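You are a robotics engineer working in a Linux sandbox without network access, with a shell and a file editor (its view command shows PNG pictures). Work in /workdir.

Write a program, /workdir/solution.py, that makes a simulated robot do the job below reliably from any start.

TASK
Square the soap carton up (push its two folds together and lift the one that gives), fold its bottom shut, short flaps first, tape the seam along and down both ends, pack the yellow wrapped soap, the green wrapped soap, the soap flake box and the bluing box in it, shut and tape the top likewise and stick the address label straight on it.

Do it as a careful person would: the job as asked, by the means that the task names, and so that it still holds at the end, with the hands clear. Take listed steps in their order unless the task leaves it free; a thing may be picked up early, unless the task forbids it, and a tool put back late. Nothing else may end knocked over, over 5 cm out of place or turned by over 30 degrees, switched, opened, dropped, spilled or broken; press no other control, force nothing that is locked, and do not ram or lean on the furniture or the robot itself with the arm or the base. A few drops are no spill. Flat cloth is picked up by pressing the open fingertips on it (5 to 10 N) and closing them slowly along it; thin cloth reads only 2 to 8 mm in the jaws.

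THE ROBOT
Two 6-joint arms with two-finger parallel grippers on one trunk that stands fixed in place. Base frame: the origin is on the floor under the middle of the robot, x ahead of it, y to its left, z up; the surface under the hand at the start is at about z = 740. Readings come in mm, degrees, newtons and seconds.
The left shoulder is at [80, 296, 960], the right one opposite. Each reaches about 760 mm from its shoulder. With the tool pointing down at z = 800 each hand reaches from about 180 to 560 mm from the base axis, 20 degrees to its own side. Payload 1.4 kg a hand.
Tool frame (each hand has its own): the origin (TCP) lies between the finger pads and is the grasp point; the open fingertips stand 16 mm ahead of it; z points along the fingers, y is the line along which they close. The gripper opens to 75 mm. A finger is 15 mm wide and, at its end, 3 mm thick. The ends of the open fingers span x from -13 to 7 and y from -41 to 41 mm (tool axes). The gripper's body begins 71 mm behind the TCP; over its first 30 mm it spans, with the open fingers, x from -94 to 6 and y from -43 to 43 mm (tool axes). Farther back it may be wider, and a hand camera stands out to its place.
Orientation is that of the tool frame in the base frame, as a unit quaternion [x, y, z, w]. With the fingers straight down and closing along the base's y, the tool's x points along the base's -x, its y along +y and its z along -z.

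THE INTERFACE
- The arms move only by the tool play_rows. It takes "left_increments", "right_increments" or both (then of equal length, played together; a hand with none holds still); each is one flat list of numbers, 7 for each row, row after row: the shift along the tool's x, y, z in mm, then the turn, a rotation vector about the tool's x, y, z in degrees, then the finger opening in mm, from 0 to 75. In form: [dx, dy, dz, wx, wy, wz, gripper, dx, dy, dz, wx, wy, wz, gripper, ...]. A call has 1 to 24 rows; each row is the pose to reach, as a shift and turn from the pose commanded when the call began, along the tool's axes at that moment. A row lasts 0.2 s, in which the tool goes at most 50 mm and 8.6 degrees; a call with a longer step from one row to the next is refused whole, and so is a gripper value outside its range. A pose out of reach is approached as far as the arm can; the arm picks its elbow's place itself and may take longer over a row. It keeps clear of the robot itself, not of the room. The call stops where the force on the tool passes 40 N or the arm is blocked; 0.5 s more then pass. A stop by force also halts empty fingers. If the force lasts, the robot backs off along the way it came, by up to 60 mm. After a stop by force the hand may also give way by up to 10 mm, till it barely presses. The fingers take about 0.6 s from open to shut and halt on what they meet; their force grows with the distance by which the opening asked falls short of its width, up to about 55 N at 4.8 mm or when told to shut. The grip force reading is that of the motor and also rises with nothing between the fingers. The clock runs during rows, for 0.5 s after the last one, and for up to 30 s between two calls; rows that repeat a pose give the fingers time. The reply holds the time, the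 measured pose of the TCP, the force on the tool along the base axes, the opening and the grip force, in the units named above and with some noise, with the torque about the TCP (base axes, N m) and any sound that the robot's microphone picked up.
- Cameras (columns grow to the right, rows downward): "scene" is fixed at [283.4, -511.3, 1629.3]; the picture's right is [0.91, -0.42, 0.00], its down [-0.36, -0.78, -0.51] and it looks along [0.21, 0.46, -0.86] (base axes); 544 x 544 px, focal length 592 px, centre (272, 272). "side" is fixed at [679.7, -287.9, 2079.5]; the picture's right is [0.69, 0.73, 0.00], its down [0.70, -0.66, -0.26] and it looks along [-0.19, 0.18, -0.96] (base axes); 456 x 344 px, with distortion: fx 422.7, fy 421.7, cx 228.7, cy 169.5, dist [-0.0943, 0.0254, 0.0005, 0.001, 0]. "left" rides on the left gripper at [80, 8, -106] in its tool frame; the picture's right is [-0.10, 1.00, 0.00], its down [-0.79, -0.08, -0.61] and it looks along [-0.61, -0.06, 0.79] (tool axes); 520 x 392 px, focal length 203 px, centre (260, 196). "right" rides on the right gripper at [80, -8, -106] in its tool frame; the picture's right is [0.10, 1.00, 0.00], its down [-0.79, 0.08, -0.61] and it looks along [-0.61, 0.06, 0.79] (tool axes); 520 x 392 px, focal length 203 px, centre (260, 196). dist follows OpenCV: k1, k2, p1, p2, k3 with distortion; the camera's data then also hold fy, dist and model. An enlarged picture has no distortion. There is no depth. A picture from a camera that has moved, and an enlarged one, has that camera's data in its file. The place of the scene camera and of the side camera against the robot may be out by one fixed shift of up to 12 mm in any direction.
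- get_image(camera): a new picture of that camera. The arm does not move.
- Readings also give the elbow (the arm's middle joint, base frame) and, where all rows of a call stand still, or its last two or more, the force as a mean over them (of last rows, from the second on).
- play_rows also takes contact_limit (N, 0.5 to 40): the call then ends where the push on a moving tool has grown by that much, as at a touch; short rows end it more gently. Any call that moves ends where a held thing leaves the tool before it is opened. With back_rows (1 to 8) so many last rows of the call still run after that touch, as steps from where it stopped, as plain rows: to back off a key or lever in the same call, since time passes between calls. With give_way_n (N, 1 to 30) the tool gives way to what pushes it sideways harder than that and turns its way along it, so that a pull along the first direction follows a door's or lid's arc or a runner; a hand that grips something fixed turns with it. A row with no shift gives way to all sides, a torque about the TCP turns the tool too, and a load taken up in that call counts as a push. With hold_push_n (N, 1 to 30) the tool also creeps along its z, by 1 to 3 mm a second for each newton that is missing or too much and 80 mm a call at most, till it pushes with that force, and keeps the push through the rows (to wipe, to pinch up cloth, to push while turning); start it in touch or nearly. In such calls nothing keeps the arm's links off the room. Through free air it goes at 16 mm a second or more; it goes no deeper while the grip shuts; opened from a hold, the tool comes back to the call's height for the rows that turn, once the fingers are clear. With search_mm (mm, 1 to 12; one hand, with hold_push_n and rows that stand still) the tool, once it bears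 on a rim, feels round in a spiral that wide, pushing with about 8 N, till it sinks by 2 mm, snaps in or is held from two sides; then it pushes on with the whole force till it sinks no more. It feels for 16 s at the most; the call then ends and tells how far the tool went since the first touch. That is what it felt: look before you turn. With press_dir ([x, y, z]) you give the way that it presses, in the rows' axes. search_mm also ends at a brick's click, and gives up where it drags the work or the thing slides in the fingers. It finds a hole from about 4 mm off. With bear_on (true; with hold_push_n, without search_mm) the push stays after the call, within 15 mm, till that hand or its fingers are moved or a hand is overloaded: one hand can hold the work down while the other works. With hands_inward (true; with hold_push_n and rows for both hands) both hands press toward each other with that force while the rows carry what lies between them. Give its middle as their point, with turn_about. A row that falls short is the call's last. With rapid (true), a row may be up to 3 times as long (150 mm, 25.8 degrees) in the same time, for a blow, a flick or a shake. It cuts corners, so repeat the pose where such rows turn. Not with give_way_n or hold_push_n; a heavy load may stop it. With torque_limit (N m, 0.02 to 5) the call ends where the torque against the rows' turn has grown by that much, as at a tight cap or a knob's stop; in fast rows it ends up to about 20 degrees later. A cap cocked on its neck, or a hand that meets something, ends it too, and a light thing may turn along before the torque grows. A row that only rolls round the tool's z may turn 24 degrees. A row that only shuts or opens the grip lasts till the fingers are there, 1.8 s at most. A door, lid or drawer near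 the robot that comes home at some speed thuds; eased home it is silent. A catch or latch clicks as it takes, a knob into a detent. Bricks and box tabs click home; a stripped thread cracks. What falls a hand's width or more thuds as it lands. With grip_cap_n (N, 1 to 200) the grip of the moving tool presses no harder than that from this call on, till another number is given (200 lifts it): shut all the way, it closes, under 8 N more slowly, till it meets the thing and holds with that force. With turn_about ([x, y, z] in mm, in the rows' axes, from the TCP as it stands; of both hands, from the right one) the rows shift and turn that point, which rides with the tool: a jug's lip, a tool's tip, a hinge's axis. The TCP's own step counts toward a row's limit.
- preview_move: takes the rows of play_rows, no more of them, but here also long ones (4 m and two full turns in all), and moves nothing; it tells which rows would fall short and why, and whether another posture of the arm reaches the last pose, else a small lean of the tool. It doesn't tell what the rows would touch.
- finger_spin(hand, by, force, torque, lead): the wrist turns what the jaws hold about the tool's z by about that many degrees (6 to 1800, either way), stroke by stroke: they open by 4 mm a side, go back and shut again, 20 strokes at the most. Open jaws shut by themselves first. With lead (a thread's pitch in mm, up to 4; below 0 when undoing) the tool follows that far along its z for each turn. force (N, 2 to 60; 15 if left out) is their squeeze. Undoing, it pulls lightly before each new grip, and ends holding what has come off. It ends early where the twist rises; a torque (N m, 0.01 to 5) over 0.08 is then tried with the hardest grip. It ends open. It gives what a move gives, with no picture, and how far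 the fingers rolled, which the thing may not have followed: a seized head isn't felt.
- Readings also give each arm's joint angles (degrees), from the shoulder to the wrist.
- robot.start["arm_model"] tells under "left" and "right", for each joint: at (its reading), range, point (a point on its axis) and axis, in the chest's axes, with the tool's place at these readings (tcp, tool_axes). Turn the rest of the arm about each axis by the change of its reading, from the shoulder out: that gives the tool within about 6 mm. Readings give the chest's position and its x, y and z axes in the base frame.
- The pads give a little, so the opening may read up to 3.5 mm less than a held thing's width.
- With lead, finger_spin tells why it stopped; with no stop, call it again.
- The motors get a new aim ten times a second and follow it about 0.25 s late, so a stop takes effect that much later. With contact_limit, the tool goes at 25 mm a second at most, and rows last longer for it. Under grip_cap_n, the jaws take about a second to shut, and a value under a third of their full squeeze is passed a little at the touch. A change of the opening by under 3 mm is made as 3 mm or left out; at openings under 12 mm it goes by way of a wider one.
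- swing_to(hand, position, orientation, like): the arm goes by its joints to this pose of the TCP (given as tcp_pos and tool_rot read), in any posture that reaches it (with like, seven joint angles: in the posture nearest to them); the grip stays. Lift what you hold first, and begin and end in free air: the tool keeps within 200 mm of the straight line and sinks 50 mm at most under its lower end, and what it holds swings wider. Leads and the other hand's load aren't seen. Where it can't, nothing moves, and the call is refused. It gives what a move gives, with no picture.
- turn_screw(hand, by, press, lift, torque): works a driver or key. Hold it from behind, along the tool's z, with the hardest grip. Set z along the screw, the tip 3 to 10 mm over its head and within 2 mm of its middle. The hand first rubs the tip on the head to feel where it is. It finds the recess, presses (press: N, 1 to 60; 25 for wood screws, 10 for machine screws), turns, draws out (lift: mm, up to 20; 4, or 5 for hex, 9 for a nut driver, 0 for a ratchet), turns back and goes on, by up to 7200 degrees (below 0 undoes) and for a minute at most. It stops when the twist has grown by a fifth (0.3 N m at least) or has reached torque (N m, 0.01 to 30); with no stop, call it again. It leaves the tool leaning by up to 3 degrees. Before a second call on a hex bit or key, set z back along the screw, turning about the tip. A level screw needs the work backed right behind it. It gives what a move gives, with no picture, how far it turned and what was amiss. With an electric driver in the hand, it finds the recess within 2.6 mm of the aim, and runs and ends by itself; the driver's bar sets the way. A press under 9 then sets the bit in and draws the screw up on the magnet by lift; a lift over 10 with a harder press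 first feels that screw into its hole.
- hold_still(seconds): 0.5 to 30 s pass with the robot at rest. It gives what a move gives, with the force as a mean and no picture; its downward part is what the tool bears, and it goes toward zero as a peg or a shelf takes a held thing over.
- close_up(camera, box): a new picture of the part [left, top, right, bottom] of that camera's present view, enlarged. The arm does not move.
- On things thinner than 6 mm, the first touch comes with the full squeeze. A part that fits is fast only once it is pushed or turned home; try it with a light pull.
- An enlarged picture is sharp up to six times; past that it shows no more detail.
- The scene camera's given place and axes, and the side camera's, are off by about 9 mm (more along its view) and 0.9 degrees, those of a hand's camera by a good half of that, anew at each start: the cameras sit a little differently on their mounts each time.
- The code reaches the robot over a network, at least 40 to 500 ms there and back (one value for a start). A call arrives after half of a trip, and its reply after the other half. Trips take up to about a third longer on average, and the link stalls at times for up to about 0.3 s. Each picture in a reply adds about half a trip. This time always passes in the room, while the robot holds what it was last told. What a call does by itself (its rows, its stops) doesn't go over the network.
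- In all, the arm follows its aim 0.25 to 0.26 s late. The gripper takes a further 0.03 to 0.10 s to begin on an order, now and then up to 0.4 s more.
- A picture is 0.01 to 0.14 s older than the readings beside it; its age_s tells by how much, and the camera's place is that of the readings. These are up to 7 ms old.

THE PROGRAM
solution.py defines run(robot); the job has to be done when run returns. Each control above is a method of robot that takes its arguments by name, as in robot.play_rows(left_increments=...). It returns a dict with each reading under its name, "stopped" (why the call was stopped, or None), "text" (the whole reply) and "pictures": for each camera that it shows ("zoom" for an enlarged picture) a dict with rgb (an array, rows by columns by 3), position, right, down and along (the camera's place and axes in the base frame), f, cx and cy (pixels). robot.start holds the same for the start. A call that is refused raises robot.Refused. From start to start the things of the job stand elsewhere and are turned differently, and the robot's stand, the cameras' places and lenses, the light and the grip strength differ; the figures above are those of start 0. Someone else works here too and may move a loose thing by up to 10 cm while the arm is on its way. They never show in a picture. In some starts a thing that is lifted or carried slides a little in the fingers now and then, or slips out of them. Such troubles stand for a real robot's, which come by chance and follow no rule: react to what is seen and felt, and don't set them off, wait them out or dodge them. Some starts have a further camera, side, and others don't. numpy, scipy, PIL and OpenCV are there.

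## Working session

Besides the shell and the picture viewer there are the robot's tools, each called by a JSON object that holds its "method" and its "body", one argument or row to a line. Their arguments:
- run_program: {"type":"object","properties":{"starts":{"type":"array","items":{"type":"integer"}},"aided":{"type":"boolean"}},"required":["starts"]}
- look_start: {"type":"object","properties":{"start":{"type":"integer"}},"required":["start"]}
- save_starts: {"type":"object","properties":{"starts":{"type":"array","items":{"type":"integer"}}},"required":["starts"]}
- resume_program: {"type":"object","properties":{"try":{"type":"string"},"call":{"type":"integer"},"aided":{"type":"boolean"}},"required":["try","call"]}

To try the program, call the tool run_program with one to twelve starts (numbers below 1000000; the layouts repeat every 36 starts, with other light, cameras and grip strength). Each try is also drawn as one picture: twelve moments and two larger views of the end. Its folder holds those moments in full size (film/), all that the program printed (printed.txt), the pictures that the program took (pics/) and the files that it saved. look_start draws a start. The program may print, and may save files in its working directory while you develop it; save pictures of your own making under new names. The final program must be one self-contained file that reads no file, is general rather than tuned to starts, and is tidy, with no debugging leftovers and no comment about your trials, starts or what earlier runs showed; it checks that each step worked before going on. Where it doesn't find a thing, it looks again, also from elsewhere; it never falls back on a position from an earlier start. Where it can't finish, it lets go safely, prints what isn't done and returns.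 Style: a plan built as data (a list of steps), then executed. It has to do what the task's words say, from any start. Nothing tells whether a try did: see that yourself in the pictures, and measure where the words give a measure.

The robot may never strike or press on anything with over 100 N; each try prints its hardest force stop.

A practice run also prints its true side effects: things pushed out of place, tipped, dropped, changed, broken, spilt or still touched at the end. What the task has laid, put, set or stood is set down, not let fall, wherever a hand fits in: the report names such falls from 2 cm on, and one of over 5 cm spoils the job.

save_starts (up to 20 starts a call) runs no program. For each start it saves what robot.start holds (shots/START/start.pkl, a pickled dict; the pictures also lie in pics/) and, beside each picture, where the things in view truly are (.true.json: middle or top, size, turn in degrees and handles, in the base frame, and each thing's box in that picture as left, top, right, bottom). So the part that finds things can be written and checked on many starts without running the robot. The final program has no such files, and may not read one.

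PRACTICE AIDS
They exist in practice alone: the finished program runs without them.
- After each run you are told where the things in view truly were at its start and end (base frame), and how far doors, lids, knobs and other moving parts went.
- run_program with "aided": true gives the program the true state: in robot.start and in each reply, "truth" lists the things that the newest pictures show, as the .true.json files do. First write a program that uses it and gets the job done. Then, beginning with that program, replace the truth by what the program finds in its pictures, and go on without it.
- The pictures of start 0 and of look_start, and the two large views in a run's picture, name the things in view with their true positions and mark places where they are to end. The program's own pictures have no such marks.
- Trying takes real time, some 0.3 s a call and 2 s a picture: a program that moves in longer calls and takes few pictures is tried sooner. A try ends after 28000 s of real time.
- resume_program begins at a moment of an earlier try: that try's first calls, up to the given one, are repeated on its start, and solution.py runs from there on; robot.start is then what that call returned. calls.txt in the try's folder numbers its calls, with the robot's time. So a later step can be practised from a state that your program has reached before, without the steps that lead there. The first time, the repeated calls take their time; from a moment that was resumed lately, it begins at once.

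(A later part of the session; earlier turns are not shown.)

```bash
cd /workdir && cat src/m_turn.py; dev/lg 066 4 "--- 8" | head -60 | cut -c1-240
```

```text
# ---------------------------------------------------------------- turning the carton between two fingertips

def pinch_pose(axis, hand, x, gap=0.0):
    """Closed fingertips on a short wall, where the y of axis meets it."""
    slant, swing, roll = x
    normal, along = -SIDE[hand] * axis.R[:, 1], axis.R @ vec(sin(swing), 0, -cos(swing))
    axes = tool_axes(along * sin(slant) - normal * cos(slant), np.cross(axis.R[:, 1], along)) @ rz(-SIDE[hand] * roll)
    return touching(axes, axis.p + normal * (HALF_LENGTH + BOARD / 2), normal, gap)


def pinching(axis, hand, x, squeeze):
    return pushing(hand, pinch_pose(axis, hand, x), squeeze * SIDE[hand] * axis.R[:, 1] + 0.6 * UP)


def pinch_evenly(rig, axis, leans, squeeze):
    """Pinches with the two fingertips right across from each other, or else the open carton would be sheared.
    Gives the shift of each hand's command that this took."""
    shifts = dict.fromkeys(HANDS, np.zeros(3))

    def poses(gap):
        return {h: pinch_pose(axis, h, leans[h], gap).shifted(shifts[h]) for h in HANDS}

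    def misses():
        return {h: (rig.pose(h)(TIP) - pinch_pose(axis, h, leans[h])(TIP)) @ axis.R * (1, 0, 1) @ axis.R.T for h in HANDS}

    rig.both([poses(5)], step=12, rest=2)
    for attempt in range(4):
        shifts = {h: shifts[h] - (0.8 if attempt else 1) * miss for h, miss in misses().items()}
        rig.both([poses(8), poses(-3)] + [{h: pinching(axis, h, leans[h], squeeze).shifted(shifts[h]) for h in HANDS}], step=8, rest=1)
        log('  misses', *[miss @ axis.R for miss in misses().values()])  # DEV
        if math.dist(*misses().values()) < (0.42 + 0.2 * attempt) * squeeze:
            return shifts
    raise Trouble("the fingertips do not meet the carton evenly")


def carry(job, stages_of, result):
    """Pinches the carton and takes the pinch through stages (lists of axes), pausing after each for it to swing;
    then checks that it stands as the result should."""
    rig, squeeze = job.rig, 8.0 if result.lower == SHUT else 4.8

    def plan():
        stages, leans = stages_of(job.carton.pose), {}
        axes = [axis for stage in stages for axis in stage]
        keys = [(axes[0], 25), (axes[-1], 25), (axes[0], 0)] + [(stage[-1], 0) for stage in stages]
        for hand in HANDS:
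            def stances(x):
                at_walls = [Stance({hand: pinch_pose(axis, hand, x, gap)}, [Block(axis, (330, 247, 330))]) for axis, gap in keys]
                return at_walls + [Stance({hand: pinching(axis, hand, x, 0.6 * squeeze)}) for axis, _ in keys[2:]]

            leans[hand], left = tune(stances, (52, 40, -18), (8, 25, 4), job.obstacles("carton"))
            log('  pinch', hand, leans[hand], round(left, 1))  # DEV
        return {h: pinch_pose(axes[0], h, leans[h], 25) for h in HANDS}, leans

    def apart(axis, gap, back=0.0):
        return {h: pinch_pose(axis, h, leans[h], gap).backed(back) for h in HANDS}

    leans = approach(job, plan, dict.fromkeys(HANDS, 0))
    stages = stages_of(job.carton.pose)
    job.mishaps = [job.carton]
    shifts = pinch_evenly(rig, stages[0][0], leans, squeeze)
    dev_note(job, 'pinched')  # DEV
    job.mishaps += [Carton(lying(job.work, wall), wall, result.upper, result.lower) for wall in (88, 65)]
    job.carton = result
    for stage in stages:
        rig.both([{h: pinching(axis, h, leans[h], squeeze).shifted(shifts[h] / 2) for h in HANDS} for axis in stage], step=9, spin=3, rest=3)
        dev_note(job, 'carry')  # DEV
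    rig.both([apart(stages[-1][-1], 25)], step=12, rest=1)
    rig.both([apart(stages[-1][-1], 25, 60)], step=30)
    stand_back(job)
    see_carton(job, reach=48, swing=14)
    if job.carton.lies() or job.carton.lower != result.lower:
        raise Trouble("the carton has slipped from the fingers")


def level_frame(box):
    """The frame on the table under the carton's middle, with its y along the carton's."""
    return Pose((*box.p[:2], TABLE), rz(heading(box.R[:, 1]) - 90))


def ahead(frame, *places):
    return [frame @ Pose((x, 0, z)) for x, z in places]


def at_work(job, lower):
    """The carton as it is to stand in the work place, on open or on shut flaps."""
    return Carton(standing(*job.work.p[:2], heading(job.work.R[:, 0]), lower == SHUT), lower=lower)


def stand_up(job):
    """Lifted near its nearer end, the lying carton swings to hang by that end, and is set down so."""
    result = at_work(job, job.carton.lower)

    def stages(box):
        swing = ahead(level_frame(box), (-36, box.p[2] - TABLE - 5), (-24, 142), (4, 184), (34, 210))
        height = result.pose.p[2] - TABLE + 36
        over, *down = ahead(job.work, (12, 210), (12, height + 9), (-5, height - 3))
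        return [swing, [swing[-1].towards(over, k) for k in np.linspace(0, 1, 6)], down]

    carry(job, stages, result)


def turn_bottom_up(job):
    if job.carton.lies():
        if abs(job.carton.wall - 90) > 9:
            square_up(job)
        stand_up(job)
    bring_to_work(job)


def turn_upright(job):
    """Lifted low and off its middle, the carton swings most of the way over, and is laid on its bottom."""
    def stages(box):
        start = ahead(level_frame(box), (-19, box.p[2] - TABLE - 35), (-19, box.p[2] - TABLE - 15))
        return [start + ahead(job.work, (-5, 145), (0, 164)), ahead(job.work, (-55, 160)),
                ahead(job.work, (-50, 137), (-15, 132), (12, 114), (32, 87), (19, 87))]

    if job.carton.lies():
        stand_up(job)
    elif job.carton.lower == OPEN:
        carry(job, stages, at_work(job, SHUT))
    bring_to_work(job)


def bring_to_work(job):
    """Lifts the standing carton to the work place if it is off."""
    def stages(box):
        height = box.p[2] - TABLE + 28
        start, goal = level_frame(box) @ Pose((0, 0, height)), job.work @ Pose((0, 0, height))
        return [[start] + [start.towards(goal, k).shifted(12 * UP) for k in np.linspace(0, 1, 5)] + [goal]]

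    for attempt in range(3):
        far, turned = level_frame(job.carton.pose).gap(job.work)
        if far < 26 + 8 * attempt and turned < 4.5 + attempt:
            return
        carry(job, stages, Carton(at_work(job, job.carton.lower).pose, job.carton.wall, job.carton.upper, job.carton.lower))
    raise Trouble("the carton does not come to stand in its place")
--- 8 tape the bottom
 shift gun [232.8 28.1 -14.4 0 0 0 0 ] 1.3 [89.4 0 ]
 v0344_thing m=0.67 sr [571.2 -639.8 769 ] moved 1 0.0 red tape gun err [0.2 1.3 0 ] -0.7 tilt 0
 v0363_thing m=0.65 sr [492.8 -600.5 769 ] moved 2 0.4 red tape gun err [1.1 -0.1 0 ] -1.1 tilt 0
 v0370_carton m=0.27 slr [428.2 -180.8 876.5] 31.4 moved 3 1.5 err [1.9 -1 0.5] -0.9 TRUE [426.3 -179.7 876 ] yaw 32.2 top [0 0 -100] walls 89.5 {'bb': 42, 'fb': 42, 'lb': 102, 'rb': 102}
 pressed l t=376 p [381.1 -101.7 944.1] err [31.3 -39.1 67.9] [-12.4 -9.5 -0.5] F [-1.5 0.4 15.4] op 54.5 room 45
 pressed r t=376 p [361 -700.9 831.6] err [-1.7 -1.3 -2.4] [0 0.2 0 ] F [0.4 -0.6 -2.2] op 51.8 room 18
 v0376_carton m=0.25 slr [426.8 -180.8 876.5] 32.1 moved 2 0.7 err [1.7 -0.8 0.5] -0.2 TRUE [425.1 -179.9 876 ] yaw 32.2 top [0 0 -100] walls 89.3 {'bb': 91, 'bt': 1, 'fb': 91, 'lb': 102, 'rb': 102}
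 far hold [59.5 46.1 48.5 -51.3] 0.4
 v0385_thing m=0.78 sr [493.5 -595.2 769 ] moved 5 1.6 red tape gun err [2.5 4.3 0 ] 0.5 tilt 0
 gun ready t=407 [0.8 -167.6 -47.4] op 21.8 gun err [6.4 -2.3 -2.8] TRUE [425.6 -180 876 ] yaw 32.2
 gun wall t=411 [0.5 -132.1 -56.4] op 21.8 r 
 gun over t=414 [-8.1 -83.3 9.1] op 21.8 r 
 gun down t=418 [-4.2 -98.1 4.5] op 21.8 rr 
 gun mid t=420 [-5.1 -19.3 4.2] op 21.8 rrr gun err [5.7 -2.9 -6.8] TRUE [425.4 -179.9 876 ] yaw 32.2
 gun end t=432 [2.1 116.7 5.9] op 21.8 rrrrrr 
 gun drop t=434 [-8.3 147.4 -5.2] op 21.8 rrrrrrr 
 gun off t=436 [2.4 147.4 -15.7] op 21.8 rrrrrrr 
 gun wall2 t=438 [-9.9 122.5 -11.4] op 21.8 rrrrrrr 
 gun half t=439 [-5.5 122.8 -41.1] op 21.8 rrrrrrrr 
 gun bottom t=440 [-5.3 123.2 -61.4] op 21.8 rrrrrrrr gun err [4.5 -15.8 1.4] TRUE [430.3 -176.3 876 ] yaw 32.7
 gun cut t=449 [1.1 58.2 59.7] op 21.8 rrrrrrrrs gun err [4.9 -8.4 -4.9] TRUE [411.2 -147.7 876 ] yaw 41.3
 v0471_carton m=0.35 slr [411.5 -148 876.5] 40.7 moved 36 8.6 err [-0.1 -1.1 0.5] -0.6 TRUE [411.6 -146.9 876 ] yaw 41.3 top [0 0 -100] walls 89.4 {'bb': 91, 'fb': 91, 'ft': 1, 'lb': 102, 'rb': 102}
 tape s [62 62 63 60 63 63 63 64 60 65 -99 -99] l [19 27 32 30 31 31 20 14 -99 -99 87 82] r [21 7 11 9 6 10 6 17 -99 -99 -99 -99]
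DONE 8 tape the bottom call 262 t=474.6 real 541 cpu 91
--- 9 turn it upright
 pinch left [52 37.3 -18 ] 0.0
 pinch right [58.6 46.5 -18 ] 0.1
 v0483_carton m=0.23 slr [412.2 -149.5 876.5] 40.7 moved 2 0.0 err [0.6 -2.6 0.5] -0.6 TRUE [411.6 -146.9 876 ] yaw 41.3 top [0 0 -100] walls 89.4 {'bb': 91, 'fb': 91, 'ft': 1, 'lb': 102, 'rb': 102}
 misses [1.3 -0 3.4] [-0.5 -0 1.3]
 pinched l t=489 p [309 -62.1 855.8] err [-16.9 35 -41.9] [11.3 4.4 -1 ] F [-5.5 8.9 0.1] op 0.0 room 20
 pinched r t=489 p [477.7 -264.3 854 ] err [27.2 -26.2 -12.9] [-5.3 -9.1 -0.4] F [3.5 -5.2 -1 ] op 0.0 room 20
 pinched TRUE [412.9 -147.6 877 ] yaw 41.3 top [0 0 -100] walls 89.4 {'bb': 91, 'fb': 91, 'ft': 1, 'lb': 102, 'rb': 102}
STOP ['stops so far: 1', 'stopped in row 16 (left hand): the arm was blocked (hand on something outside); the commanded pose is now the measured one']
TROUBLE turn it upright stopped: stopped in row 16 (left hand): the arm was blocked (hand on something outside); the commanded pose is now the measured one [('turn_upright', 1980), ('carry', 1925), ('both', 613
 l t=494 p [341.9 -74.6 905 ] err [0 0 0] [0 0 0] F [0.1 0.2 0.4] op 0.0 room 33
 r t=494 p [501.8 -299.3 912.6] err [0 0 0] [0 0 0] F [-0.1 -0.2 0.3] op 0.0 room 18
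 weak 0.04
 v0506_carton m=0.25 slr [387 -217.4 828.4] 35.9 moved 64 90.0 wall 88 err [1.4 -2.7 0.4] -0.5 TRUE [385.5 -214.8 828.1] yaw 36.4 top [-80 -59 0] walls 89.4 {'bt': 1, 'fb': 91, 'ft': 1, 'lb': 100, 'rb': 98}
 pinch left [52.4 29.8 -18.1] 0.0
 pinch right [59 57.9 -17.9] 0.2
 v0526_carton m=0.27 slr [385.5 -212.9 828.4] 36.8 moved 5 0.9 wall 88 err [-0.1 1.8 0.2] 0.4 TRUE [385.5 -214.8 828.2] yaw 36.4 top [-80 -59 0] walls 89.4 {'bb': 91, 'fb': 91, 'lb': 100, 'rb': 98}
STOP ['stops so far: 2', 'stopped in row 12 (left hand): the arm was blocked; the commanded pose is now the measured one']
TROUBLE turn it upright stopped: stopped in row 12 (left hand): the arm was blocked; the commanded pose is now the measured one [('turn_upright', 1978), ('stand_up', 1959), ('carry', 1920), ('pinch_evenly', 188
 l t=533 p [273.8 -123.4 832.6] err [0 0 0] [0 0 0] F [-1 -1.4 -0.8] op 0.0 room 14
 r t=533 p [433.1 -348.5 831.1] err [0 0 0] [0 0 0] F [-0.7 -1.2 -0.9] op 0.0 room 24
 weak 0.21
 v0546_carton m=0.21 slr [384 -215.2 828.4] 36.5 moved 3 0.3 wall 88 err [0.1 -2.7 0.4] 0.1 TRUE [383.8 -212.5 828.1] yaw 36.4 top [-80 -59 0] walls 89.4 {'bt': 1, 'fb': 91, 'ft': 1, 'lb': 100, 'rb': 98}
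 weak 0.22
 v0554_carton m=0.22 slr [384 -215.2 828.4] 36.5 moved 3 0.3 wall 88 err [0.1 -2.7 0.4] 0.1 TRUE [383.8 -212.5 828.1] yaw 36.4 top [-80 -59 0] walls 89.4 {'bt': 1, 'fb': 91, 'ft': 1, 'lb': 100, 'rb': 98}
 pinch left [51.2 29 -17.6] 0.1
 pinch right [59 58.3 -17.9] 0.1
 v0570_carton m=0.25 slr [383.2 -211.4 828.4] 36.5 moved 4 0.0 wall 88 err [-0.6 1.1 0.2] 0.1 TRUE [383.8 -212.6 828.2] yaw 36.4 top [-80 -59 0] walls 89.4 {'fb': 91, 'ft': 1, 'lb': 100, 'rb': 98}
STOP ['stops so far: 3', 'stopped in row 12 (left hand): the arm was blocked; the commanded pose is now the measured one']
TROUBLE turn it upright stopped: stopped in row 12 (left hand): the arm was blocked; the commanded pose is now the measured one [('turn_upright', 1978), ('stand_up', 1959), ('carry', 1920), ('pinch_evenly', 188
 l t=577 p [272.7 -121.4 831.1] err [0 0 0] [0 0 0] F [0.3 -0.1 -0.8] op 0.0 room 16
 r t=577 p [430.3 -346.5 833 ] err [0 0 0] [0 0 0] F [0.5 -0.2 -1.5] op 0.0 room 24
 weak 0.22
 v0590_carton m=0.22 slr [384 -212.9 828.4] 35.6 moved 2 0.9 wall 88 err [1.5 -2.6 0.2] -0.5 TRUE [382.5 -210.3 828.2] yaw 36.1 top [-81 -59 0] walls 89.4 {'bt': 1, 'fb': 91, 'ft': 1, 'rb': 98}
 pinch left [52.4 29.8 -18.1] 0.0
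```

```bash
cd /workdir && cat src/d_rig.py src/e_plan.py src/b_shape.py
```

```text
# ---------------------------------------------------------------- moving

class Trouble(Exception):
    """A step did not work out."""


def in_steps(start, goals, step, spin):
    """Rows of poses, by hand, through the goals, no more than step mm and spin degrees apart."""
    rows = []
    for goal in goals:
        far, turned = np.max([start[h].gap(goal[h]) for h in goal], axis=0)
        count = max(1, int(np.ceil(max(far / step, turned / spin) - 1e-6)))
        rows += [{h: start[h].towards(goal[h], (i + 1) / count) for h in goal} for i in range(count)]
        start = goal
    return rows


class Rig:
    """The robot in true coordinates: corrects readings and commands by the calibration."""

    def __init__(self, robot):
        self.robot, self.reply = robot, robot.start
        self.offsets = {h: np.zeros(6) for h in HANDS}
        self.told = {h: self.read(h) for h in HANDS}
        self.aim = {h: self.pose(h) for h in HANDS}
        self.lead = {h: np.zeros(6) for h in HANDS}
        self.led = {h: inverse(h, self.aim[h]) for h in HANDS}
        self.grip = {h: float(np.clip(round(self.opening(h)), 0, 75)) for h in HANDS}
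        self.nominal_mounts = {h: Pose((80, -8 * SIDE[h], -106), tool_axes(
            (-0.6097, 0.0597 * SIDE[h], 0.7902), (0.0974 * SIDE[h], 0.9953, 0))) for h in HANDS}
        self.mounts = dict(self.nominal_mounts)
        self.scene = View(robot.start["pictures"]["scene"], "scene")
        self.casts = dict.fromkeys(CAMERAS, np.zeros(3))
        self.held, self.unsure, self.heard = dict.fromkeys(HANDS, NOTHING), set(), []

    def read(self, hand):
        return Pose(self.reply[hand + "_tcp_pos"], Rotation.from_quat(self.reply[hand + "_tool_rot"]).as_matrix())

    def opening(self, hand):
        return self.reply[hand + "_opening"]

    def to_true(self, hand, pose):
        q = inverse(hand, pose)
        return forward(hand, q + sag(q) + self.offsets[hand])

    def pose(self, hand):
        return self.to_true(hand, self.read(hand))

    def room(self, hand, pose):
        """Degrees that the joints have left to their ends at this pose."""
        q = inverse(hand, pose) - self.offsets[hand]
        return min((q - SAFE_RANGE[:, 0]).min(), (SAFE_RANGE[:, 1] - q).min())

    def adopt(self, calibration):
        self.offsets, self.mounts = calibration["offsets"], calibration["mounts"]
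        self.scene.pose = nudged(self.scene.told, calibration["scene"])
        self.aim = {h: forward(h, self.led[h] + self.offsets[h]) for h in HANDS}

    def balls(self, hand):
        """Balls that cover the whole arm as it stands, with what it holds."""
        pose = self.pose(hand)
        q = inverse(hand, pose)
        return np.vstack([hand_balls(hand, pose, round(self.opening(hand)), q),
                          placed(arm_frames(hand, q)[0], UPPER_BALLS), placed(pose, self.held[hand])])

    def look(self, camera, box=None):
        if box is None:
            picture = self.robot.get_image(camera=camera)["pictures"][camera]
        else:
            picture = self.robot.close_up(camera=camera, box=[int(v) for v in box])["pictures"]["zoom"]
        view = View(picture, camera, self.scene.pose)
        if camera in HANDS:
            tool = view.told @ self.nominal_mounts[camera].inv()
            view.joints = inverse(camera, tool)
            view.pose = self.to_true(camera, tool) @ self.mounts[camera]
        view.cast = self.casts[camera]
        view.mask_out(np.vstack([self.balls(h) for h in HANDS]))
        return view

    def look_at(self, place, size, cameras=CAMERAS):
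        """Views of the space this wide around a place, from those of the cameras that have it before them."""
        views = []
        for camera in cameras:
            if camera in HANDS:
                pose, f, frame = self.pose(camera) @ self.mounts[camera], 203, vec(520, 392)
            else:
                pose, f, frame = self.scene.pose, self.scene.f, 2 * self.scene.centre
            local = pose.inv()(place)
            depth = max(local[2], 1)
            middle, half = frame / 2 + f * local[:2] / depth, frame / frame[1] * f * size / 2 / depth
            if local[2] > 40 and (np.abs(middle - frame / 2) < frame / 2 + 0.4 * half).all():
                low = np.clip(middle - half, 0, frame - 2 * half)
                views.append(self.look(camera, (*low, *low + 2 * half) if half[1] < 0.4 * frame[1] else None))
        return views

    def command(self, hand, pose):
        """The pose to ask for, with the joints led on by as much as their friction holds them back."""
        q = inverse(hand, pose) - self.offsets[hand]
        self.lead[hand] = np.clip(self.lead[hand] + 2.5 * (q - self.led[hand]), -FRICTION, FRICTION)
        self.led[hand] = q
        return forward(hand, np.clip(q - sag(q) + self.lead[hand], SAFE_RANGE[:, 0], SAFE_RANGE[:, 1]))

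    def follow(self, paths, grips=None, step=35.0, spin=7.0, rest=0, may_stop=False, **options):
        """Leads one or both hands through lists of poses in step."""
        grips = {h: float((grips or {}).get(h, self.grip[h])) for h in paths}
        goals = [{h: path[min(k, len(path) - 1)] for h, path in paths.items()}
                 for k in range(max(len(path) for path in paths.values()))]
        goals = in_steps(self.aim, goals, step, spin)
        rows = in_steps(self.told, [{h: self.command(h, goal[h]) for h in paths} for goal in goals], 49.5, 8.5)
        rows += [rows[-1]] * rest
        self.grip.update(grips)
        for first in range(0, len(rows), 24):
            chunk, increments = rows[first:first + 24], {}
            for h in paths:
                shifts = [self.told[h].inv() @ row[h] for row in chunk]
                increments[h + "_increments"] = [float(v) for s in shifts for v in (*s.p, *turn_of(s.R), grips[h])]
            self.reply = self.robot.play_rows(**increments, **options)
            self.heard += re.findall(r"\w+", " ".join(re.findall(r"heard: (.*)", self.reply["text"])))
            short = re.search(r"(\w+) hand out of reach.*?row (\d+)", self.reply["text"])
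            stopped = self.reply["stopped"] or short and short[0]
            if stopped: log('STOP', [l for l in self.reply["text"].split(chr(10)) if not l.startswith(('left_', 'right_', 'chest', 'time')) and 'allow a turn' not in l])  # DEV
            for h in paths:
                self.told[h], self.aim[h] = chunk[int(short[2]) - 1 if short else -1][h], goals[-1][h]
                if stopped:
                    self.aim[h] = self.to_true(h, self.told[h])
                if self.reply["stopped"] or short and short[1] == h:
                    self.told[h], self.aim[h] = self.read(h), self.pose(h)
                    self.unsure.add(h)
            if stopped and may_stop:
                return
            if stopped:
                raise Trouble(f"stopped: {stopped}")

    def both(self, pairs, **options):
        """Leads both hands through a list of poses by hand."""
        self.follow({h: [pair[h] for pair in pairs] for h in HANDS}, **options)

    def wait(self, seconds):
        self.reply = self.robot.hold_still(seconds=seconds)

    def resync(self, hand):
        """In free air: sets the commanded pose anew, which a call that ended early leaves in doubt."""
        self.aim[hand] = self.pose(hand)
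        self.told[hand] = told = self.command(hand, self.aim[hand])
        self.reply = self.robot.swing_to(hand=hand, position=told.p.tolist(), like=self.reply[hand + "_joint angles"],
                                         orientation=Rotation.from_matrix(told.R).as_quat().tolist())
        self.unsure.discard(hand)

    def go(self, hand, *poses, grip=None, **options):
        self.follow({hand: poses}, None if grip is None else {hand: grip}, **options)

    def set_grip(self, hand, grip, rest=3, **options):
        self.go(hand, self.aim[hand], grip=grip, rest=rest, **options)

    def settle(self, hand, goal, within=1.5, tries=3):
        """Moves the command on until the hand itself stands at the goal."""
        for _ in range(tries):
            at = self.pose(hand)
            far, turned = at.gap(goal)
            if far < within and turned < within:
                break
            aim = self.aim[hand]
            self.go(hand, Pose(aim.p + 0.9 * (goal.p - at.p), turn(0.9 * turn_of(goal.R @ at.R.T)) @ aim.R), rest=1)

# ---------------------------------------------------------------- choosing postures

class Stance:
    """Poses of one or both hands at one moment, with the work that their tips may touch."""

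    def __init__(self, poses, work=(), openings=None, held=()):
        self.poses, self.work, self.openings, self.held, self.others = poses, list(work), openings or {}, held, []


COMFORT = vec(10, 10, 14, 10, 10, 12)


def strain(stance, obstacles):
    """How far joints and clearances fall short of what is comfortable; all zero if they don't."""
    parts, bodies = [], []
    for hand, pose in stance.poses.items():
        q, opening = inverse(hand, pose), stance.openings.get(hand, 0)
        parts.append(1.5 * (COMFORT - np.minimum(q - SAFE_RANGE[:, 0], SAFE_RANGE[:, 1] - q)))
        bodies.append(hand_balls(hand, pose, opening, q))
        behind_tips = np.linalg.norm(gripper_balls(opening)[:, [0, 2]] - (0, 15), axis=1)
        wanted = np.r_[np.clip(0.2 * behind_tips - 3, -3, 12), np.full(9, 15)]
        parts.append(wanted - clearances(bodies[-1], stance.work + [TABLE_TOP]))
        parts.append(14 - clearances(bodies[-1], obstacles + stance.others + ROBOT))
    if len(stance.held):
        parts.append(10 - clearances(stance.held, obstacles + ROBOT))
        bodies[-1] = np.vstack([bodies[-1], stance.held])
    if len(bodies) == 2:
        parts.append(25 - balls_apart(*bodies))
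    return np.maximum(np.concatenate(parts), 0)


def worst(stances, obstacles):
    return max(strain(stance, obstacles).max() for stance in stances)


def minimise(residuals, x, rounds=14, longest=1.5):
    """Damped Gauss-Newton steps on the sum of squares; gives the numbers and their residuals."""
    now, damping = residuals(x), 1.0
    for _ in range(rounds):
        slopes = np.array([residuals(x + d) - now for d in 0.02 * np.eye(len(x))]).T / 0.02
        for _ in range(5):
            step = np.linalg.solve(slopes.T @ slopes + damping * np.eye(len(x)), -slopes.T @ now)
            step *= min(1.0, longest / (np.abs(step).max() + 1e-9))
            after = residuals(x + step)
            if after @ after < now @ now:
                break
            damping, longest = 5 * damping, 0.6 * np.abs(step).max()
        else:
            break
        gain, x, now, damping = now @ now - after @ after, x + step, after, damping / 3
        if gain < 0.3 + 0.01 * (now @ now):
            break
    return x, now


def tune(stances_of, usual, leeway, obstacles=(), starts=()):
    """The numbers near the usual ones for which all stances are comfortable, and the worst strain left."""
    usual, leeway, best = np.array(usual, float), np.array(leeway, float), None

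    def residuals(x):
        return np.concatenate([2 * x] + [strain(s, list(obstacles)) for s in stances_of(usual + leeway * x)])

    for first in (usual, *starts):
        x, left = minimise(residuals, (np.array(first) - usual) / leeway)
        if best is None or left @ left < best[0]:
            best = left @ left, usual + leeway * x, left[len(x):].max()
        if best[2] < 3:
            break
    return best[1:]


def leaning(frame, toward, left, spin):
    """Fingers down in a frame, the hand spun about them and then leant along its x and y."""
    return frame.R @ turn((-left, toward, 0)) @ rz(spin) @ DOWN


# ---------------------------------------------------------------- ways through free air

class Space:
    """Tells which joint angles of one arm keep clear of blocks and of the other arm."""

    def __init__(self, rig, hand, blocks, other, opening, held):
        self.hand, self.blocks, self.other = hand, list(blocks) + ROBOT + [TABLE_TOP], other
        self.opening, self.held = opening, held
        self.low, self.high = (SAFE_RANGE + rig.offsets[hand][:, None] + (2, -2)).T
        self.ends = []

    def balls(self, q):
        pose = forward(self.hand, q)
        return np.vstack([hand_balls(self.hand, pose, self.opening, q), placed(pose, self.held)])

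    def room(self, q):
        balls = self.balls(q)
        return min(clearances(balls, self.blocks).min(), balls_apart(balls, self.other).min() - 8)

    def free(self, q):
        """Well clear, or near an end of the way and no closer to things than that end is."""
        return self.room(q) >= min([22] + [room - 1.5 + 0.7 * np.abs(q - end).max() for end, room in self.ends])

    def open_between(self, a, b):
        count = int(np.abs((b - a) * JOINT_REACH).sum() / 14) + 2
        return all(self.free(a + (b - a) * share) for share in (0.5 + 0.618 * np.arange(count)) % 1)

    def way(self, start, goal):
        """Joint angles from start to goal, by way of as few and as near postures as can be found."""
        self.ends = [(q, self.room(q)) for q in (start, goal)]
        if self.open_between(start, goal):
            return [start, goal]
        random = np.random.default_rng(0)
        trees = [[start]], [[goal]]
        for k in range(1500):
            mine, theirs = trees[k % 2], trees[1 - k % 2]
            stem = mine[random.integers(len(mine))]
            spread = random.choice([4, 10, 20]) * vec(0.7, 0.7, 0.7, 1.2, 1.2, 1.5)
            share = random.choice([0, 0.3, 0.5])
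            q = np.clip(stem[-1] + share * (theirs[0][0] - stem[-1]) + random.normal(0, spread), self.low, self.high)
            if self.free(q) and self.open_between(stem[-1], q):
                mine.append(stem + [q])
                for branch in sorted(theirs, key=lambda b: np.abs(b[-1] - q).sum())[:2]:
                    if self.open_between(q, branch[-1]):
                        return self.shortened((mine[-1] + branch[::-1])[::1 - 2 * (k % 2)])
        raise Trouble(f"no free way for the {self.hand} hand")

    def shortened(self, way):
        for _ in range(3):
            for i in range(len(way) - 2, 0, -1):
                if self.open_between(way[i - 1], way[i + 1]):
                    del way[i]
                    continue
                nearer = 0.6 * way[i] + 0.2 * (way[i - 1] + way[i + 1])
                if self.free(nearer) and all(self.open_between(nearer, way[j]) for j in (i - 1, i + 1)):
                    way[i] = nearer
        return way


JOINT_REACH = vec(6, 6, 5, 4, 3, 2)


def row_joints(hand, way, step):
    """Joint angles along a way, one row of motion apart."""
    rows = [way[0]]
    for a, b in zip(way, way[1:]):
        count = int(np.abs(b - a).max() / 0.8) + 1
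        fine = [a + (b - a) * (i + 1) / count for i in range(count)]
        for q in fine[:-1]:
            far, turned = forward(hand, rows[-1]).gap(forward(hand, q))
            if far > 0.8 * step or turned > step / 7:
                rows.append(q)
        rows.append(b)
    return rows


def travel(rig, goals, blocks, grips=None, step=44.0, rest=0):
    """Takes one or both hands through free air to their goals, together where that is safe."""
    grips = grips or {}
    for hand in rig.unsure & set(goals):
        rig.resync(hand)
    at = {h: inverse(h, rig.pose(h) if h not in goals else rig.aim[h]) for h in HANDS}
    spaces = {h: Space(rig, h, blocks, None, max(rig.grip[h], grips.get(h, 0)), rig.held[h]) for h in HANDS}
    ends = {h: inverse(h, goal) for h, goal in goals.items()}
    order = sorted(goals, key=lambda h: -balls_apart(spaces[h].balls(ends[h]), spaces[OTHER[h]].balls(at[OTHER[h]])).min())
    rows = {}
    for hand in order:
        if rig.room(hand, goals[hand]) < -2:
            raise Trouble(f"out of reach for the {hand} hand")
        spaces[hand].other = spaces[OTHER[hand]].balls(at[OTHER[hand]])
        rows[hand] = row_joints(hand, spaces[hand].way(at[hand], ends[hand]), step)
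        at[hand] = ends[hand]
    if len(order) == 2:
        first, second = order
        for wait in range(0, len(rows[first]) + 3, 3):
            later = rows[second][:1] * wait + rows[second]
            pairs = [(rows[first][min(k, len(rows[first]) - 1)], q) for k, q in enumerate(later + later[-1:] * len(rows[first]))]
            if all(balls_apart(spaces[first].balls(a), spaces[second].balls(b)).min() > 25 for a, b in pairs):
                break
        rows[second] = later
    rig.follow({h: [forward(h, q) for q in rows[h][1:]] for h in rows}, grips, step=49, spin=8.4, rest=rest)

# ---------------------------------------------------------------- shapes and clearance

class Block:
    """A block: the pose of its middle and its size along that pose's axes."""

    def __init__(self, pose, size):
        self.pose, self.size = pose, np.array(size, float)

    def corners(self):
        return self.pose(self.size / 2 * np.array([(x, y, z) for x in (-1, 1) for y in (-1, 1) for z in (-1, 1)]))

    def moved(self, pose):
        return Block(pose @ self.pose, self.size)

    def dots(self):
        """Balls without a radius, all over the block."""
        xs, ys, zs = (np.linspace(-s / 2, s / 2, 2 + int(s / 30)) for s in self.size)
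        return placed(self.pose, np.array([(x, y, z, 0) for x in xs for y in ys for z in zs]))


def span(frame, xs, ys, zs):
    """The block between these bounds along the axes of a frame."""
    return Block(frame @ Pose(np.mean([xs, ys, zs], axis=1)), np.ptp([xs, ys, zs], axis=1))


FINGER_SECTIONS = ((12.5, 3, -9), (5, 4, -16), (-4, 6, -25), (-14, 8, -34), (-25, 13, -45), (-38, 19, -60), (-54, 26, -94))
FINGER_BALLS = np.array([[x, thick - r, z, r] for z, thick, back in FINGER_SECTIONS for r in [max(3.5, thick / 2)]
                         for x in np.linspace(8 - r, back + r, 2 + int((8 - back) / (2 * r + 12)))])
BODY_BALLS = np.array([[x, y, -75, 14] for x in (-80, -55, -30, -5) for y in (-30, 0, 30)]
                      + [[-44, 0, z, 31] for z in (-105, -135, -170)]
                      + [[-80, 0, -100, 15], [88, 0, -121, 19]] + [[x, 0, -122, 6] for x in range(0, 70, 11)], float)
WRIST_BALLS = np.array([[0, 0, 0, 38], [0, 0, 40, 34], [-50, 0, 74, 34], [0, 0, 74, 34]], float)
ARM_BALLS = np.array([[-60, 0, z, 36] for z in (60, 110, 160, 205)] + [[0, 0, 0, 48]], float)
UPPER_BALLS = np.array([[0, 0, z, 46] for z in range(0, 264, 44)], float)
NOTHING = np.zeros((0, 4))


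def placed(pose, balls):
    return np.column_stack([pose(balls[:, :3]), balls[:, 3]])


@functools.lru_cache(maxsize=None)
def gripper_balls(opening):
    finger = FINGER_BALLS + (0, opening / 2, 0, 0)
    return np.vstack([np.stack([finger, finger * (1, -1, 1, 1)], 1).reshape(-1, 4), BODY_BALLS])


def hand_balls(hand, pose, opening, q):
    """Balls (centre, radius) that cover fingers, gripper, camera and forearm; the fingertips come first."""
    _, fore, wrist, _ = arm_frames(hand, q)
    return np.vstack([placed(pose, gripper_balls(opening)), placed(wrist, WRIST_BALLS), placed(fore, ARM_BALLS)])


def clearances(balls, blocks):
    """For each ball, its distance from the nearest of the blocks."""
    places, axes, sizes = (np.array(v) for v in zip(*[(b.pose.p, b.pose.R, b.size) for b in blocks]))
    excess = np.abs((balls[:, :3] - places[:, None]) @ axes) - sizes[:, None] / 2
    return (np.sqrt((np.maximum(excess, 0) ** 2).sum(2)) + np.minimum(excess.max(2), 0)).min(0) - balls[:, 3]


def balls_apart(a, b):
    return (cdist(a[:, :3], b[:, :3]) - b[:, 3]).min(1) - a[:, 3]


ROBOT = [Block(Pose((45, 0, 825)), (250, 880, 66)), Block(Pose((-30, 0, 1200)), (70, 70, 700)),
         Block(Pose((65, 300, 930)), (100, 100, 150)), Block(Pose((65, -300, 930)), (100, 100, 150))]
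TABLE_TOP = Block(Pose((600, 0, TABLE - 50)), (800, 2000, 100))
```

View /workdir/runs/066_start4/film.png

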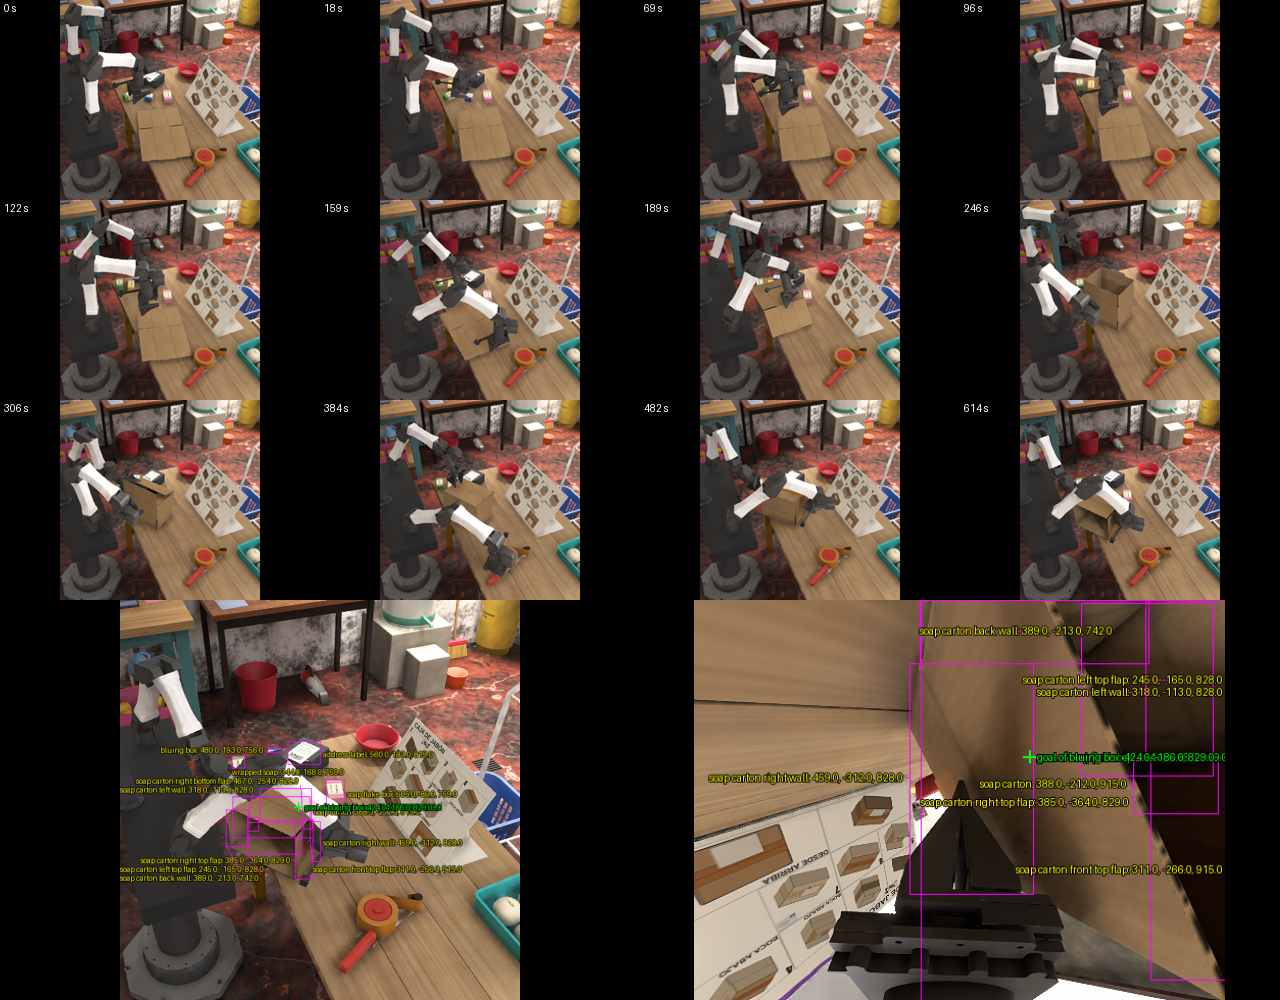

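```bash
cd /workdir && ls runs/066_start4 | head -30; grep -n "" runs/066_start4/calls.txt | sed -n 262,292p | cut -c1-200; grep -l "blocked" runs/*/log.txt runs/*/printed.txt | head -20; grep -h "blocked" runs/*/log.txt runs/*/printed.txt | cut -c1-200 | sort | uniq -c | sort -rn | head -20
```

```text
calls.txt
film
film.png
log.txt
pics
printed.txt
solution.py
survey.pkl
v0058_thing.pkl
v0058_thing.png
v0091_thing.pkl
v0091_thing.png
v0129_carton.pkl
v0129_carton.png
v0148_carton.pkl
v0148_carton.png
v0158_carton.pkl
v0158_carton.png
v0198_carton.pkl
v0198_carton.png
v0209_carton.pkl
v0209_carton.png
v0247_carton.pkl
v0247_carton.png
v0259_carton.pkl
v0259_carton.png
v0284_carton.pkl
v0284_carton.png
v0291_carton.pkl
v0291_carton.png
262:262 474.6 s hold_still
263:263 482.3 s play_rows
264:264 483.3 s play_rows
265:265 483.4 s close_up
266:266 483.6 s get_image
267:267 483.8 s get_image
268:268 486.3 s play_rows
269:269 489.4 s play_rows
270:270 489.5 s close_up
271:271 493.9 s play_rows
272:272 494.0 s close_up
273:273 494.9 s play_rows
274:274 495.7 s play_rows
275:275 496.9 s play_rows
276:276 498.3 s play_rows
277:277 499.1 s swing_to
278:278 500.0 s swing_to
279:279 505.8 s play_rows
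280:280 506.8 s play_rows
281:281 506.9 s close_up
282:282 507.1 s close_up
283:283 507.2 s close_up
284:284 525.0 s play_rows
285:285 526.2 s play_rows
286:286 526.3 s close_up
287:287 526.5 s get_image
288:288 526.7 s get_image
289:289 529.4 s play_rows
290:290 533.0 s play_rows
291:291 533.0 s close_up
292:292 533.9 s play_rows
runs/018_start0/log.txt
runs/019_start0/log.txt
runs/066_start4/log.txt
runs/066_start4/printed.txt
      3 turn it upright: stopped: stopped in row 12 (left hand): the arm was blocked; the commanded pose is now the measured one
      3 TROUBLE turn it upright stopped: stopped in row 12 (left hand): the arm was blocked; the commanded pose is now the measured one [('turn_upright', 1978), ('stand_up', 1959), ('carry', 1920), ('pinch_ev
      1 turn it upright: stopped: stopped in row 16 (left hand): the arm was blocked (hand on something outside); the commanded pose is now the measured one
      1 TROUBLE turn it upright stopped: stopped in row 16 (left hand): the arm was blocked (hand on something outside); the commanded pose is now the measured one [('turn_upright', 1980), ('carry', 1925), ('
      1 STOP stopped in row 6 (left hand): the arm was blocked (hand on something outside); the commanded pose is now the measured one ['stops so far: 1', 'stopped in row 6 (left hand): the arm was blocked (h
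      1 STOP stopped in row 3 (right hand): the arm was blocked (hand on something outside); the commanded pose is now the measured one ['stops so far: 1', 'stopped in row 3 (right hand): the arm was blocked 
      1 STOP ['stops so far: 4', 'stopped in row 12 (left hand): the arm was blocked; the commanded pose is now the measured one']
      1 STOP ['stops so far: 3', 'stopped in row 12 (left hand): the arm was blocked; the commanded pose is now the measured one']
      1 STOP ['stops so far: 2', 'stopped in row 12 (left hand): the arm was blocked; the commanded pose is now the measured one']
      1 STOP ['stops so far: 1', 'stopped in row 16 (left hand): the arm was blocked (hand on something outside); the commanded pose is now the measured one']
```

```bash
cd /workdir && cat src/a_base.py; cat dev/lib.py
```

```text
import functools
import itertools
import math
import re

import cv2
import numpy as np
from scipy.spatial.distance import cdist
from scipy.spatial.transform import Rotation

HANDS = ("left", "right")
CAMERAS = ("scene", *HANDS)
OTHER = {"left": "right", "right": "left"}
TABLE = 740.0


# ---------------------------------------------------------------- geometry

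def vec(*values):
    return np.array(values, float)


def unit(v):
    return np.asarray(v, float) / np.linalg.norm(v)


def turn(rotvec):
    """Rotation matrix of a rotation vector in degrees."""
    return cv2.Rodrigues(np.radians(np.asarray(rotvec, float)))[0]


def turn_of(matrix):
    return np.degrees(Rotation.from_matrix(matrix).as_rotvec())


def cos(angle):
    return math.cos(math.radians(angle))


def sin(angle):
    return math.sin(math.radians(angle))


def rx(a):
    return np.array([[1, 0, 0], [0, cos(a), -sin(a)], [0, sin(a), cos(a)]])


def ry(a):
    return np.array([[cos(a), 0, sin(a)], [0, 1, 0], [-sin(a), 0, cos(a)]])


def rz(a):
    return np.array([[cos(a), -sin(a), 0], [sin(a), cos(a), 0], [0, 0, 1]])


def heading(v):
    return math.degrees(math.atan2(v[1], v[0]))


def wrap(angle, period=360.0):
    return (angle + period / 2) % period - period / 2


def tool_axes(z, x):
    """Tool frame with the fingers along z and its x as near to x as can be."""
    z = unit(z)
    x = unit(np.asarray(x, float) - z * np.dot(z, x))
    return np.column_stack([x, np.cross(z, x), z])


DOWN = ry(180)
UP = vec(0, 0, 1)


class Pose:
    """A place p and axes R; pose @ pose chains, pose(points) maps points."""

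    def __init__(self, p=(0, 0, 0), R=np.eye(3)):
        self.p, self.R = np.array(p, float), np.array(R, float)

    def __matmul__(self, other):
        return Pose(self(other.p), self.R @ other.R)

    def __call__(self, points):
        return np.asarray(points, float) @ self.R.T + self.p

    def inv(self):
        return Pose(-self.R.T @ self.p, self.R.T)

    def shifted(self, shift):
        return Pose(self.p + shift, self.R)

    def backed(self, distance):
        return self.shifted(-distance * self.R[:, 2])

    def towards(self, other, share):
        twist = turn_of(self.R.T @ other.R)
        return Pose(self.p + share * (other.p - self.p), self.R @ turn(share * twist))

    def gap(self, other):
        return np.linalg.norm(other.p - self.p), np.linalg.norm(turn_of(self.R.T @ other.R))


# ---------------------------------------------------------------- the arms

SIDE = {"left": -1, "right": 1}
SAFE_RANGE = np.array([[-100, 120], [-60, 110], [32, 168], [-86, 86], [5, 175], [-116, 116.0]])
UPPER_ARM, FOREARM, WRIST = vec(0, 0, 264), vec(-60, 0, 245), vec(0, 0, 73.9)
WRIST_TO_TCP = vec(44, 0, 166.4)


def arm_base(hand):
    return vec(60, -300 * SIDE[hand], 960)


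def arm_frames(hand, q):
    """Frames of upper arm, forearm, wrist link and tool for six joint angles."""
    s = SIDE[hand]
    upper = Pose(arm_base(hand), rz(s * q[0])) @ Pose((20, 0, 0), ry(q[1]))
    fore = upper @ Pose(UPPER_ARM, ry(q[2]))
    wrist = fore @ Pose(FOREARM, ry(q[3]))
    tool = wrist @ Pose(WRIST, rx(s * (q[4] - 90)) @ rz(s * q[5])) @ Pose(WRIST_TO_TCP)
    return upper, fore, wrist, tool


def forward(hand, q):
    return arm_frames(hand, q)[-1]


def inverse(hand, pose):
    """Joint angles for a tool pose; too far away, the elbow angle comes out too small."""
    s = SIDE[hand]
    centre = pose(-WRIST_TO_TCP) - arm_base(hand)
    yaw = heading(centre)
    local = rz(-yaw) @ pose.R
    lean = math.degrees(math.asin(min(1, max(-1, -local[1, 2]))))
    pitch = wrap(heading(local[[2, 0], 2]) - 135) + 135
    roll = heading(((ry(pitch) @ rx(lean)).T @ local)[:, 0])
    out = math.hypot(centre[0], centre[1]) - 20 - WRIST[2] * sin(pitch)
    up = centre[2] - WRIST[2] * cos(pitch)
    a, b = UPPER_ARM[2], math.hypot(FOREARM[0], FOREARM[2])
    bend_cos = (out ** 2 + up ** 2 - a * a - b * b) / (2 * a * b)
    bend = math.degrees(math.acos(min(1, max(-1, bend_cos))))
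    shoulder = heading((up, out)) - heading((a + b * cos(bend), b * sin(bend)))
    elbow = bend + heading((FOREARM[2], -FOREARM[0])) - 100 * max(0.0, bend_cos - 1)
    return vec(s * yaw, shoulder, elbow, pitch - shoulder - elbow, 90 + s * lean, s * roll)


def sag(q):
    """How far the joints give under the arm's own weight, beyond their readings."""
    pitch = q[1] + q[2] + q[3]
    hang = 0.9 * sin(pitch) * cos(q[4] - 90) + 0.5 * sin(pitch) - 0.22 * cos(pitch)
    lean = 0.5 * cos(pitch) * -sin(q[4] - 90)
    fore = 3.2 * sin(q[1] + q[2] - 14) + hang
    upper = 8.0 * sin(q[1]) + fore
    return vec(0, 0.04 * upper, 0.04 * fore, 0.45 * hang + 0.14 * np.tanh(hang / 0.05),
               0.45 * lean + 0.14 * np.tanh(lean / 0.05), 0)


FRICTION = vec(0.22, 0.52, 0.55, 0.38, 0.45, 0.42)
STIFFNESS = vec(80, 80, 80, 10, 10, 10)
TIP = vec(0, 0, 15)


def pushing(hand, pose, force, point=TIP):
    """The pose to command so that the soft arm stands at pose, exerting force at a tool point."""
    q = inverse(hand, pose)
    slopes = np.array([forward(hand, q + d)(point) - forward(hand, q - d)(point) for d in 0.5 * np.eye(6)])
    torques = np.degrees(slopes) @ np.asarray(force, float) / 1000
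    return forward(hand, q + np.degrees(torques / STIFFNESS))
import glob, os
os.chdir('/workdir/dev')
for f in sorted(glob.glob('/workdir/src/[a-y]_*.py')) + ['/workdir/dev/dbg.py']:
    exec(compile(open(f).read(), f, 'exec'))
os.chdir('/workdir')
def log(*a): print(*a, flush=True)
def save(img, name='t'): cv2.imwrite(f'/workdir/dev/{name}.png', img[..., ::-1])
def grid_of(ims, cols):
    h = max(i.shape[0] for i in ims); w = max(i.shape[1] for i in ims)
    ims = [np.pad(i, ((0, h - i.shape[0]), (0, w - i.shape[1]), (0, 0))) for i in ims]
    ims += [np.zeros_like(ims[0])] * (-len(ims) % cols)
    return np.vstack([np.hstack(ims[i:i + cols]) for i in range(0, len(ims), cols)])
def why(stances,obstacles=[]):
    for i,s in enumerate(stances):
        for h,p in s.poses.items():
            q=inverse(h,p); B=hand_balls(h,p,s.openings.get(h,0),q)
            c=clearances(B,s.work+[TABLE_TOP]); d=clearances(B,list(obstacles)+s.others+ROBOT); n=len(FINGER_BALLS)*2
            print('   ',i,h[0],np.round(q).astype(int),'finger %.0f body %.0f(%d) obst %.0f(%d)'%(c[20:n].min(),c[n:].min(),c[n:].argmin(),d.min(),d.argmin()-n),'strain %.1f'%strain(s,list(obstacles)).max())
def ck(run, what):
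    """the job as it was after a step of a run"""
    for l in open('/workdir/runs/%s/log.txt' % run):
        if l.startswith('DONE') and what in l:
            t = float(l.split(' t=')[1].split()[0]); m = os.path.getmtime('/workdir/runs/%s/log.txt' % run)
            c = [f for f in glob.glob('/workdir/dev/ck/*.pkl') if abs(float(os.path.basename(f).split('_')[0]) - t) < 0.06 and os.path.getmtime(f) < m + 1]
            return pload(max(c, key=os.path.getmtime))[1]
def pics_of(run):
    import json
    for f in sorted(glob.glob('/workdir/runs/%s/pics/*.png' % run)):
        d = json.load(open(f[:-4] + '.json')); d['rgb'] = cv2.imread(f)[..., ::-1].copy(); yield os.path.basename(f)[:-4], d
def survey_views(run, count=13):
    """calibrated views of a run's survey, from its pictures alone"""
    R = type('R', (), {})(); R.start = pickle.load(open('/workdir/shots/0/start.pkl', 'rb')); rig = Rig(R); V = []; last = {}
    for name, d in list(pics_of(run)):
        cam = name.split('_')[1]
        if name.startswith('000') or len(V) >= count: continue
        v = View(d, cam)
        if cam in HANDS: v.joints = inverse(cam, v.told @ rig.nominal_mounts[cam].inv())
        V.append(v)
    k = -1
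    for v in V:
        if v.camera == 'left': k += 1
        kk = k + 1 if v.camera == 'scene' else k
        v.mask_out(np.vstack([np.vstack([hand_balls(h, forward(h, SURVEY[h][kk]), 75, vec(*SURVEY[h][kk])), placed(arm_frames(h, vec(*SURVEY[h][kk]))[0], UPPER_BALLS)]) for h in HANDS]))
    c = calibrate(V, rig.nominal_mounts); W = level_grid(np.arange(330, 640, 10.), np.arange(-450, 250, 10.), TABLE)
    for cam in CAMERAS:
        cast = np.median(np.vstack([chroma(v.sample(v.rgb, W))[v.sees(W)] for v in V if v.camera == cam]), 0) - WOOD
        for v in V:
            if v.camera == cam: v.cast = cast
    return V, c
def plot(job, extra=(), k=0.6):
    """top view: x up, y to the left"""
    im = np.full((int(800 * k), int(1300 * k), 3), 255, np.uint8)
    px = lambda P: np.round(np.c_[(500 - P[:, 1]) * k, (900 - P[:, 0]) * k]).astype(np.int32)
    def blk(b, c, t=1): cv2.polylines(im, [cv2.convexHull(px(b.corners()))], True, c, t)
    T = job.table; cv2.polylines(im, [px(np.array([(T.near, -800), (T.near, T.left), (900, T.left)]))], False, (120, 80, 0), 2)
    for b in (job.zone or []): blk(b, (170, 220, 170))
    for b in job.clutter + ROBOT: blk(b, (150, 150, 150))
    for n, bs in job.things().items():
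        for b in bs: blk(b, {'y': (200, 200, 0), 'g': (0, 150, 0), 's': (255, 100, 200), 'b': (0, 0, 255), 'c': (150, 90, 30), 'f': (0, 0, 0)}[n[0]] if n != 'gun' else (255, 0, 0), 2 if n != 'carton' else 1)
    for b in extra: blk(b, (0, 200, 200))
    return im
```

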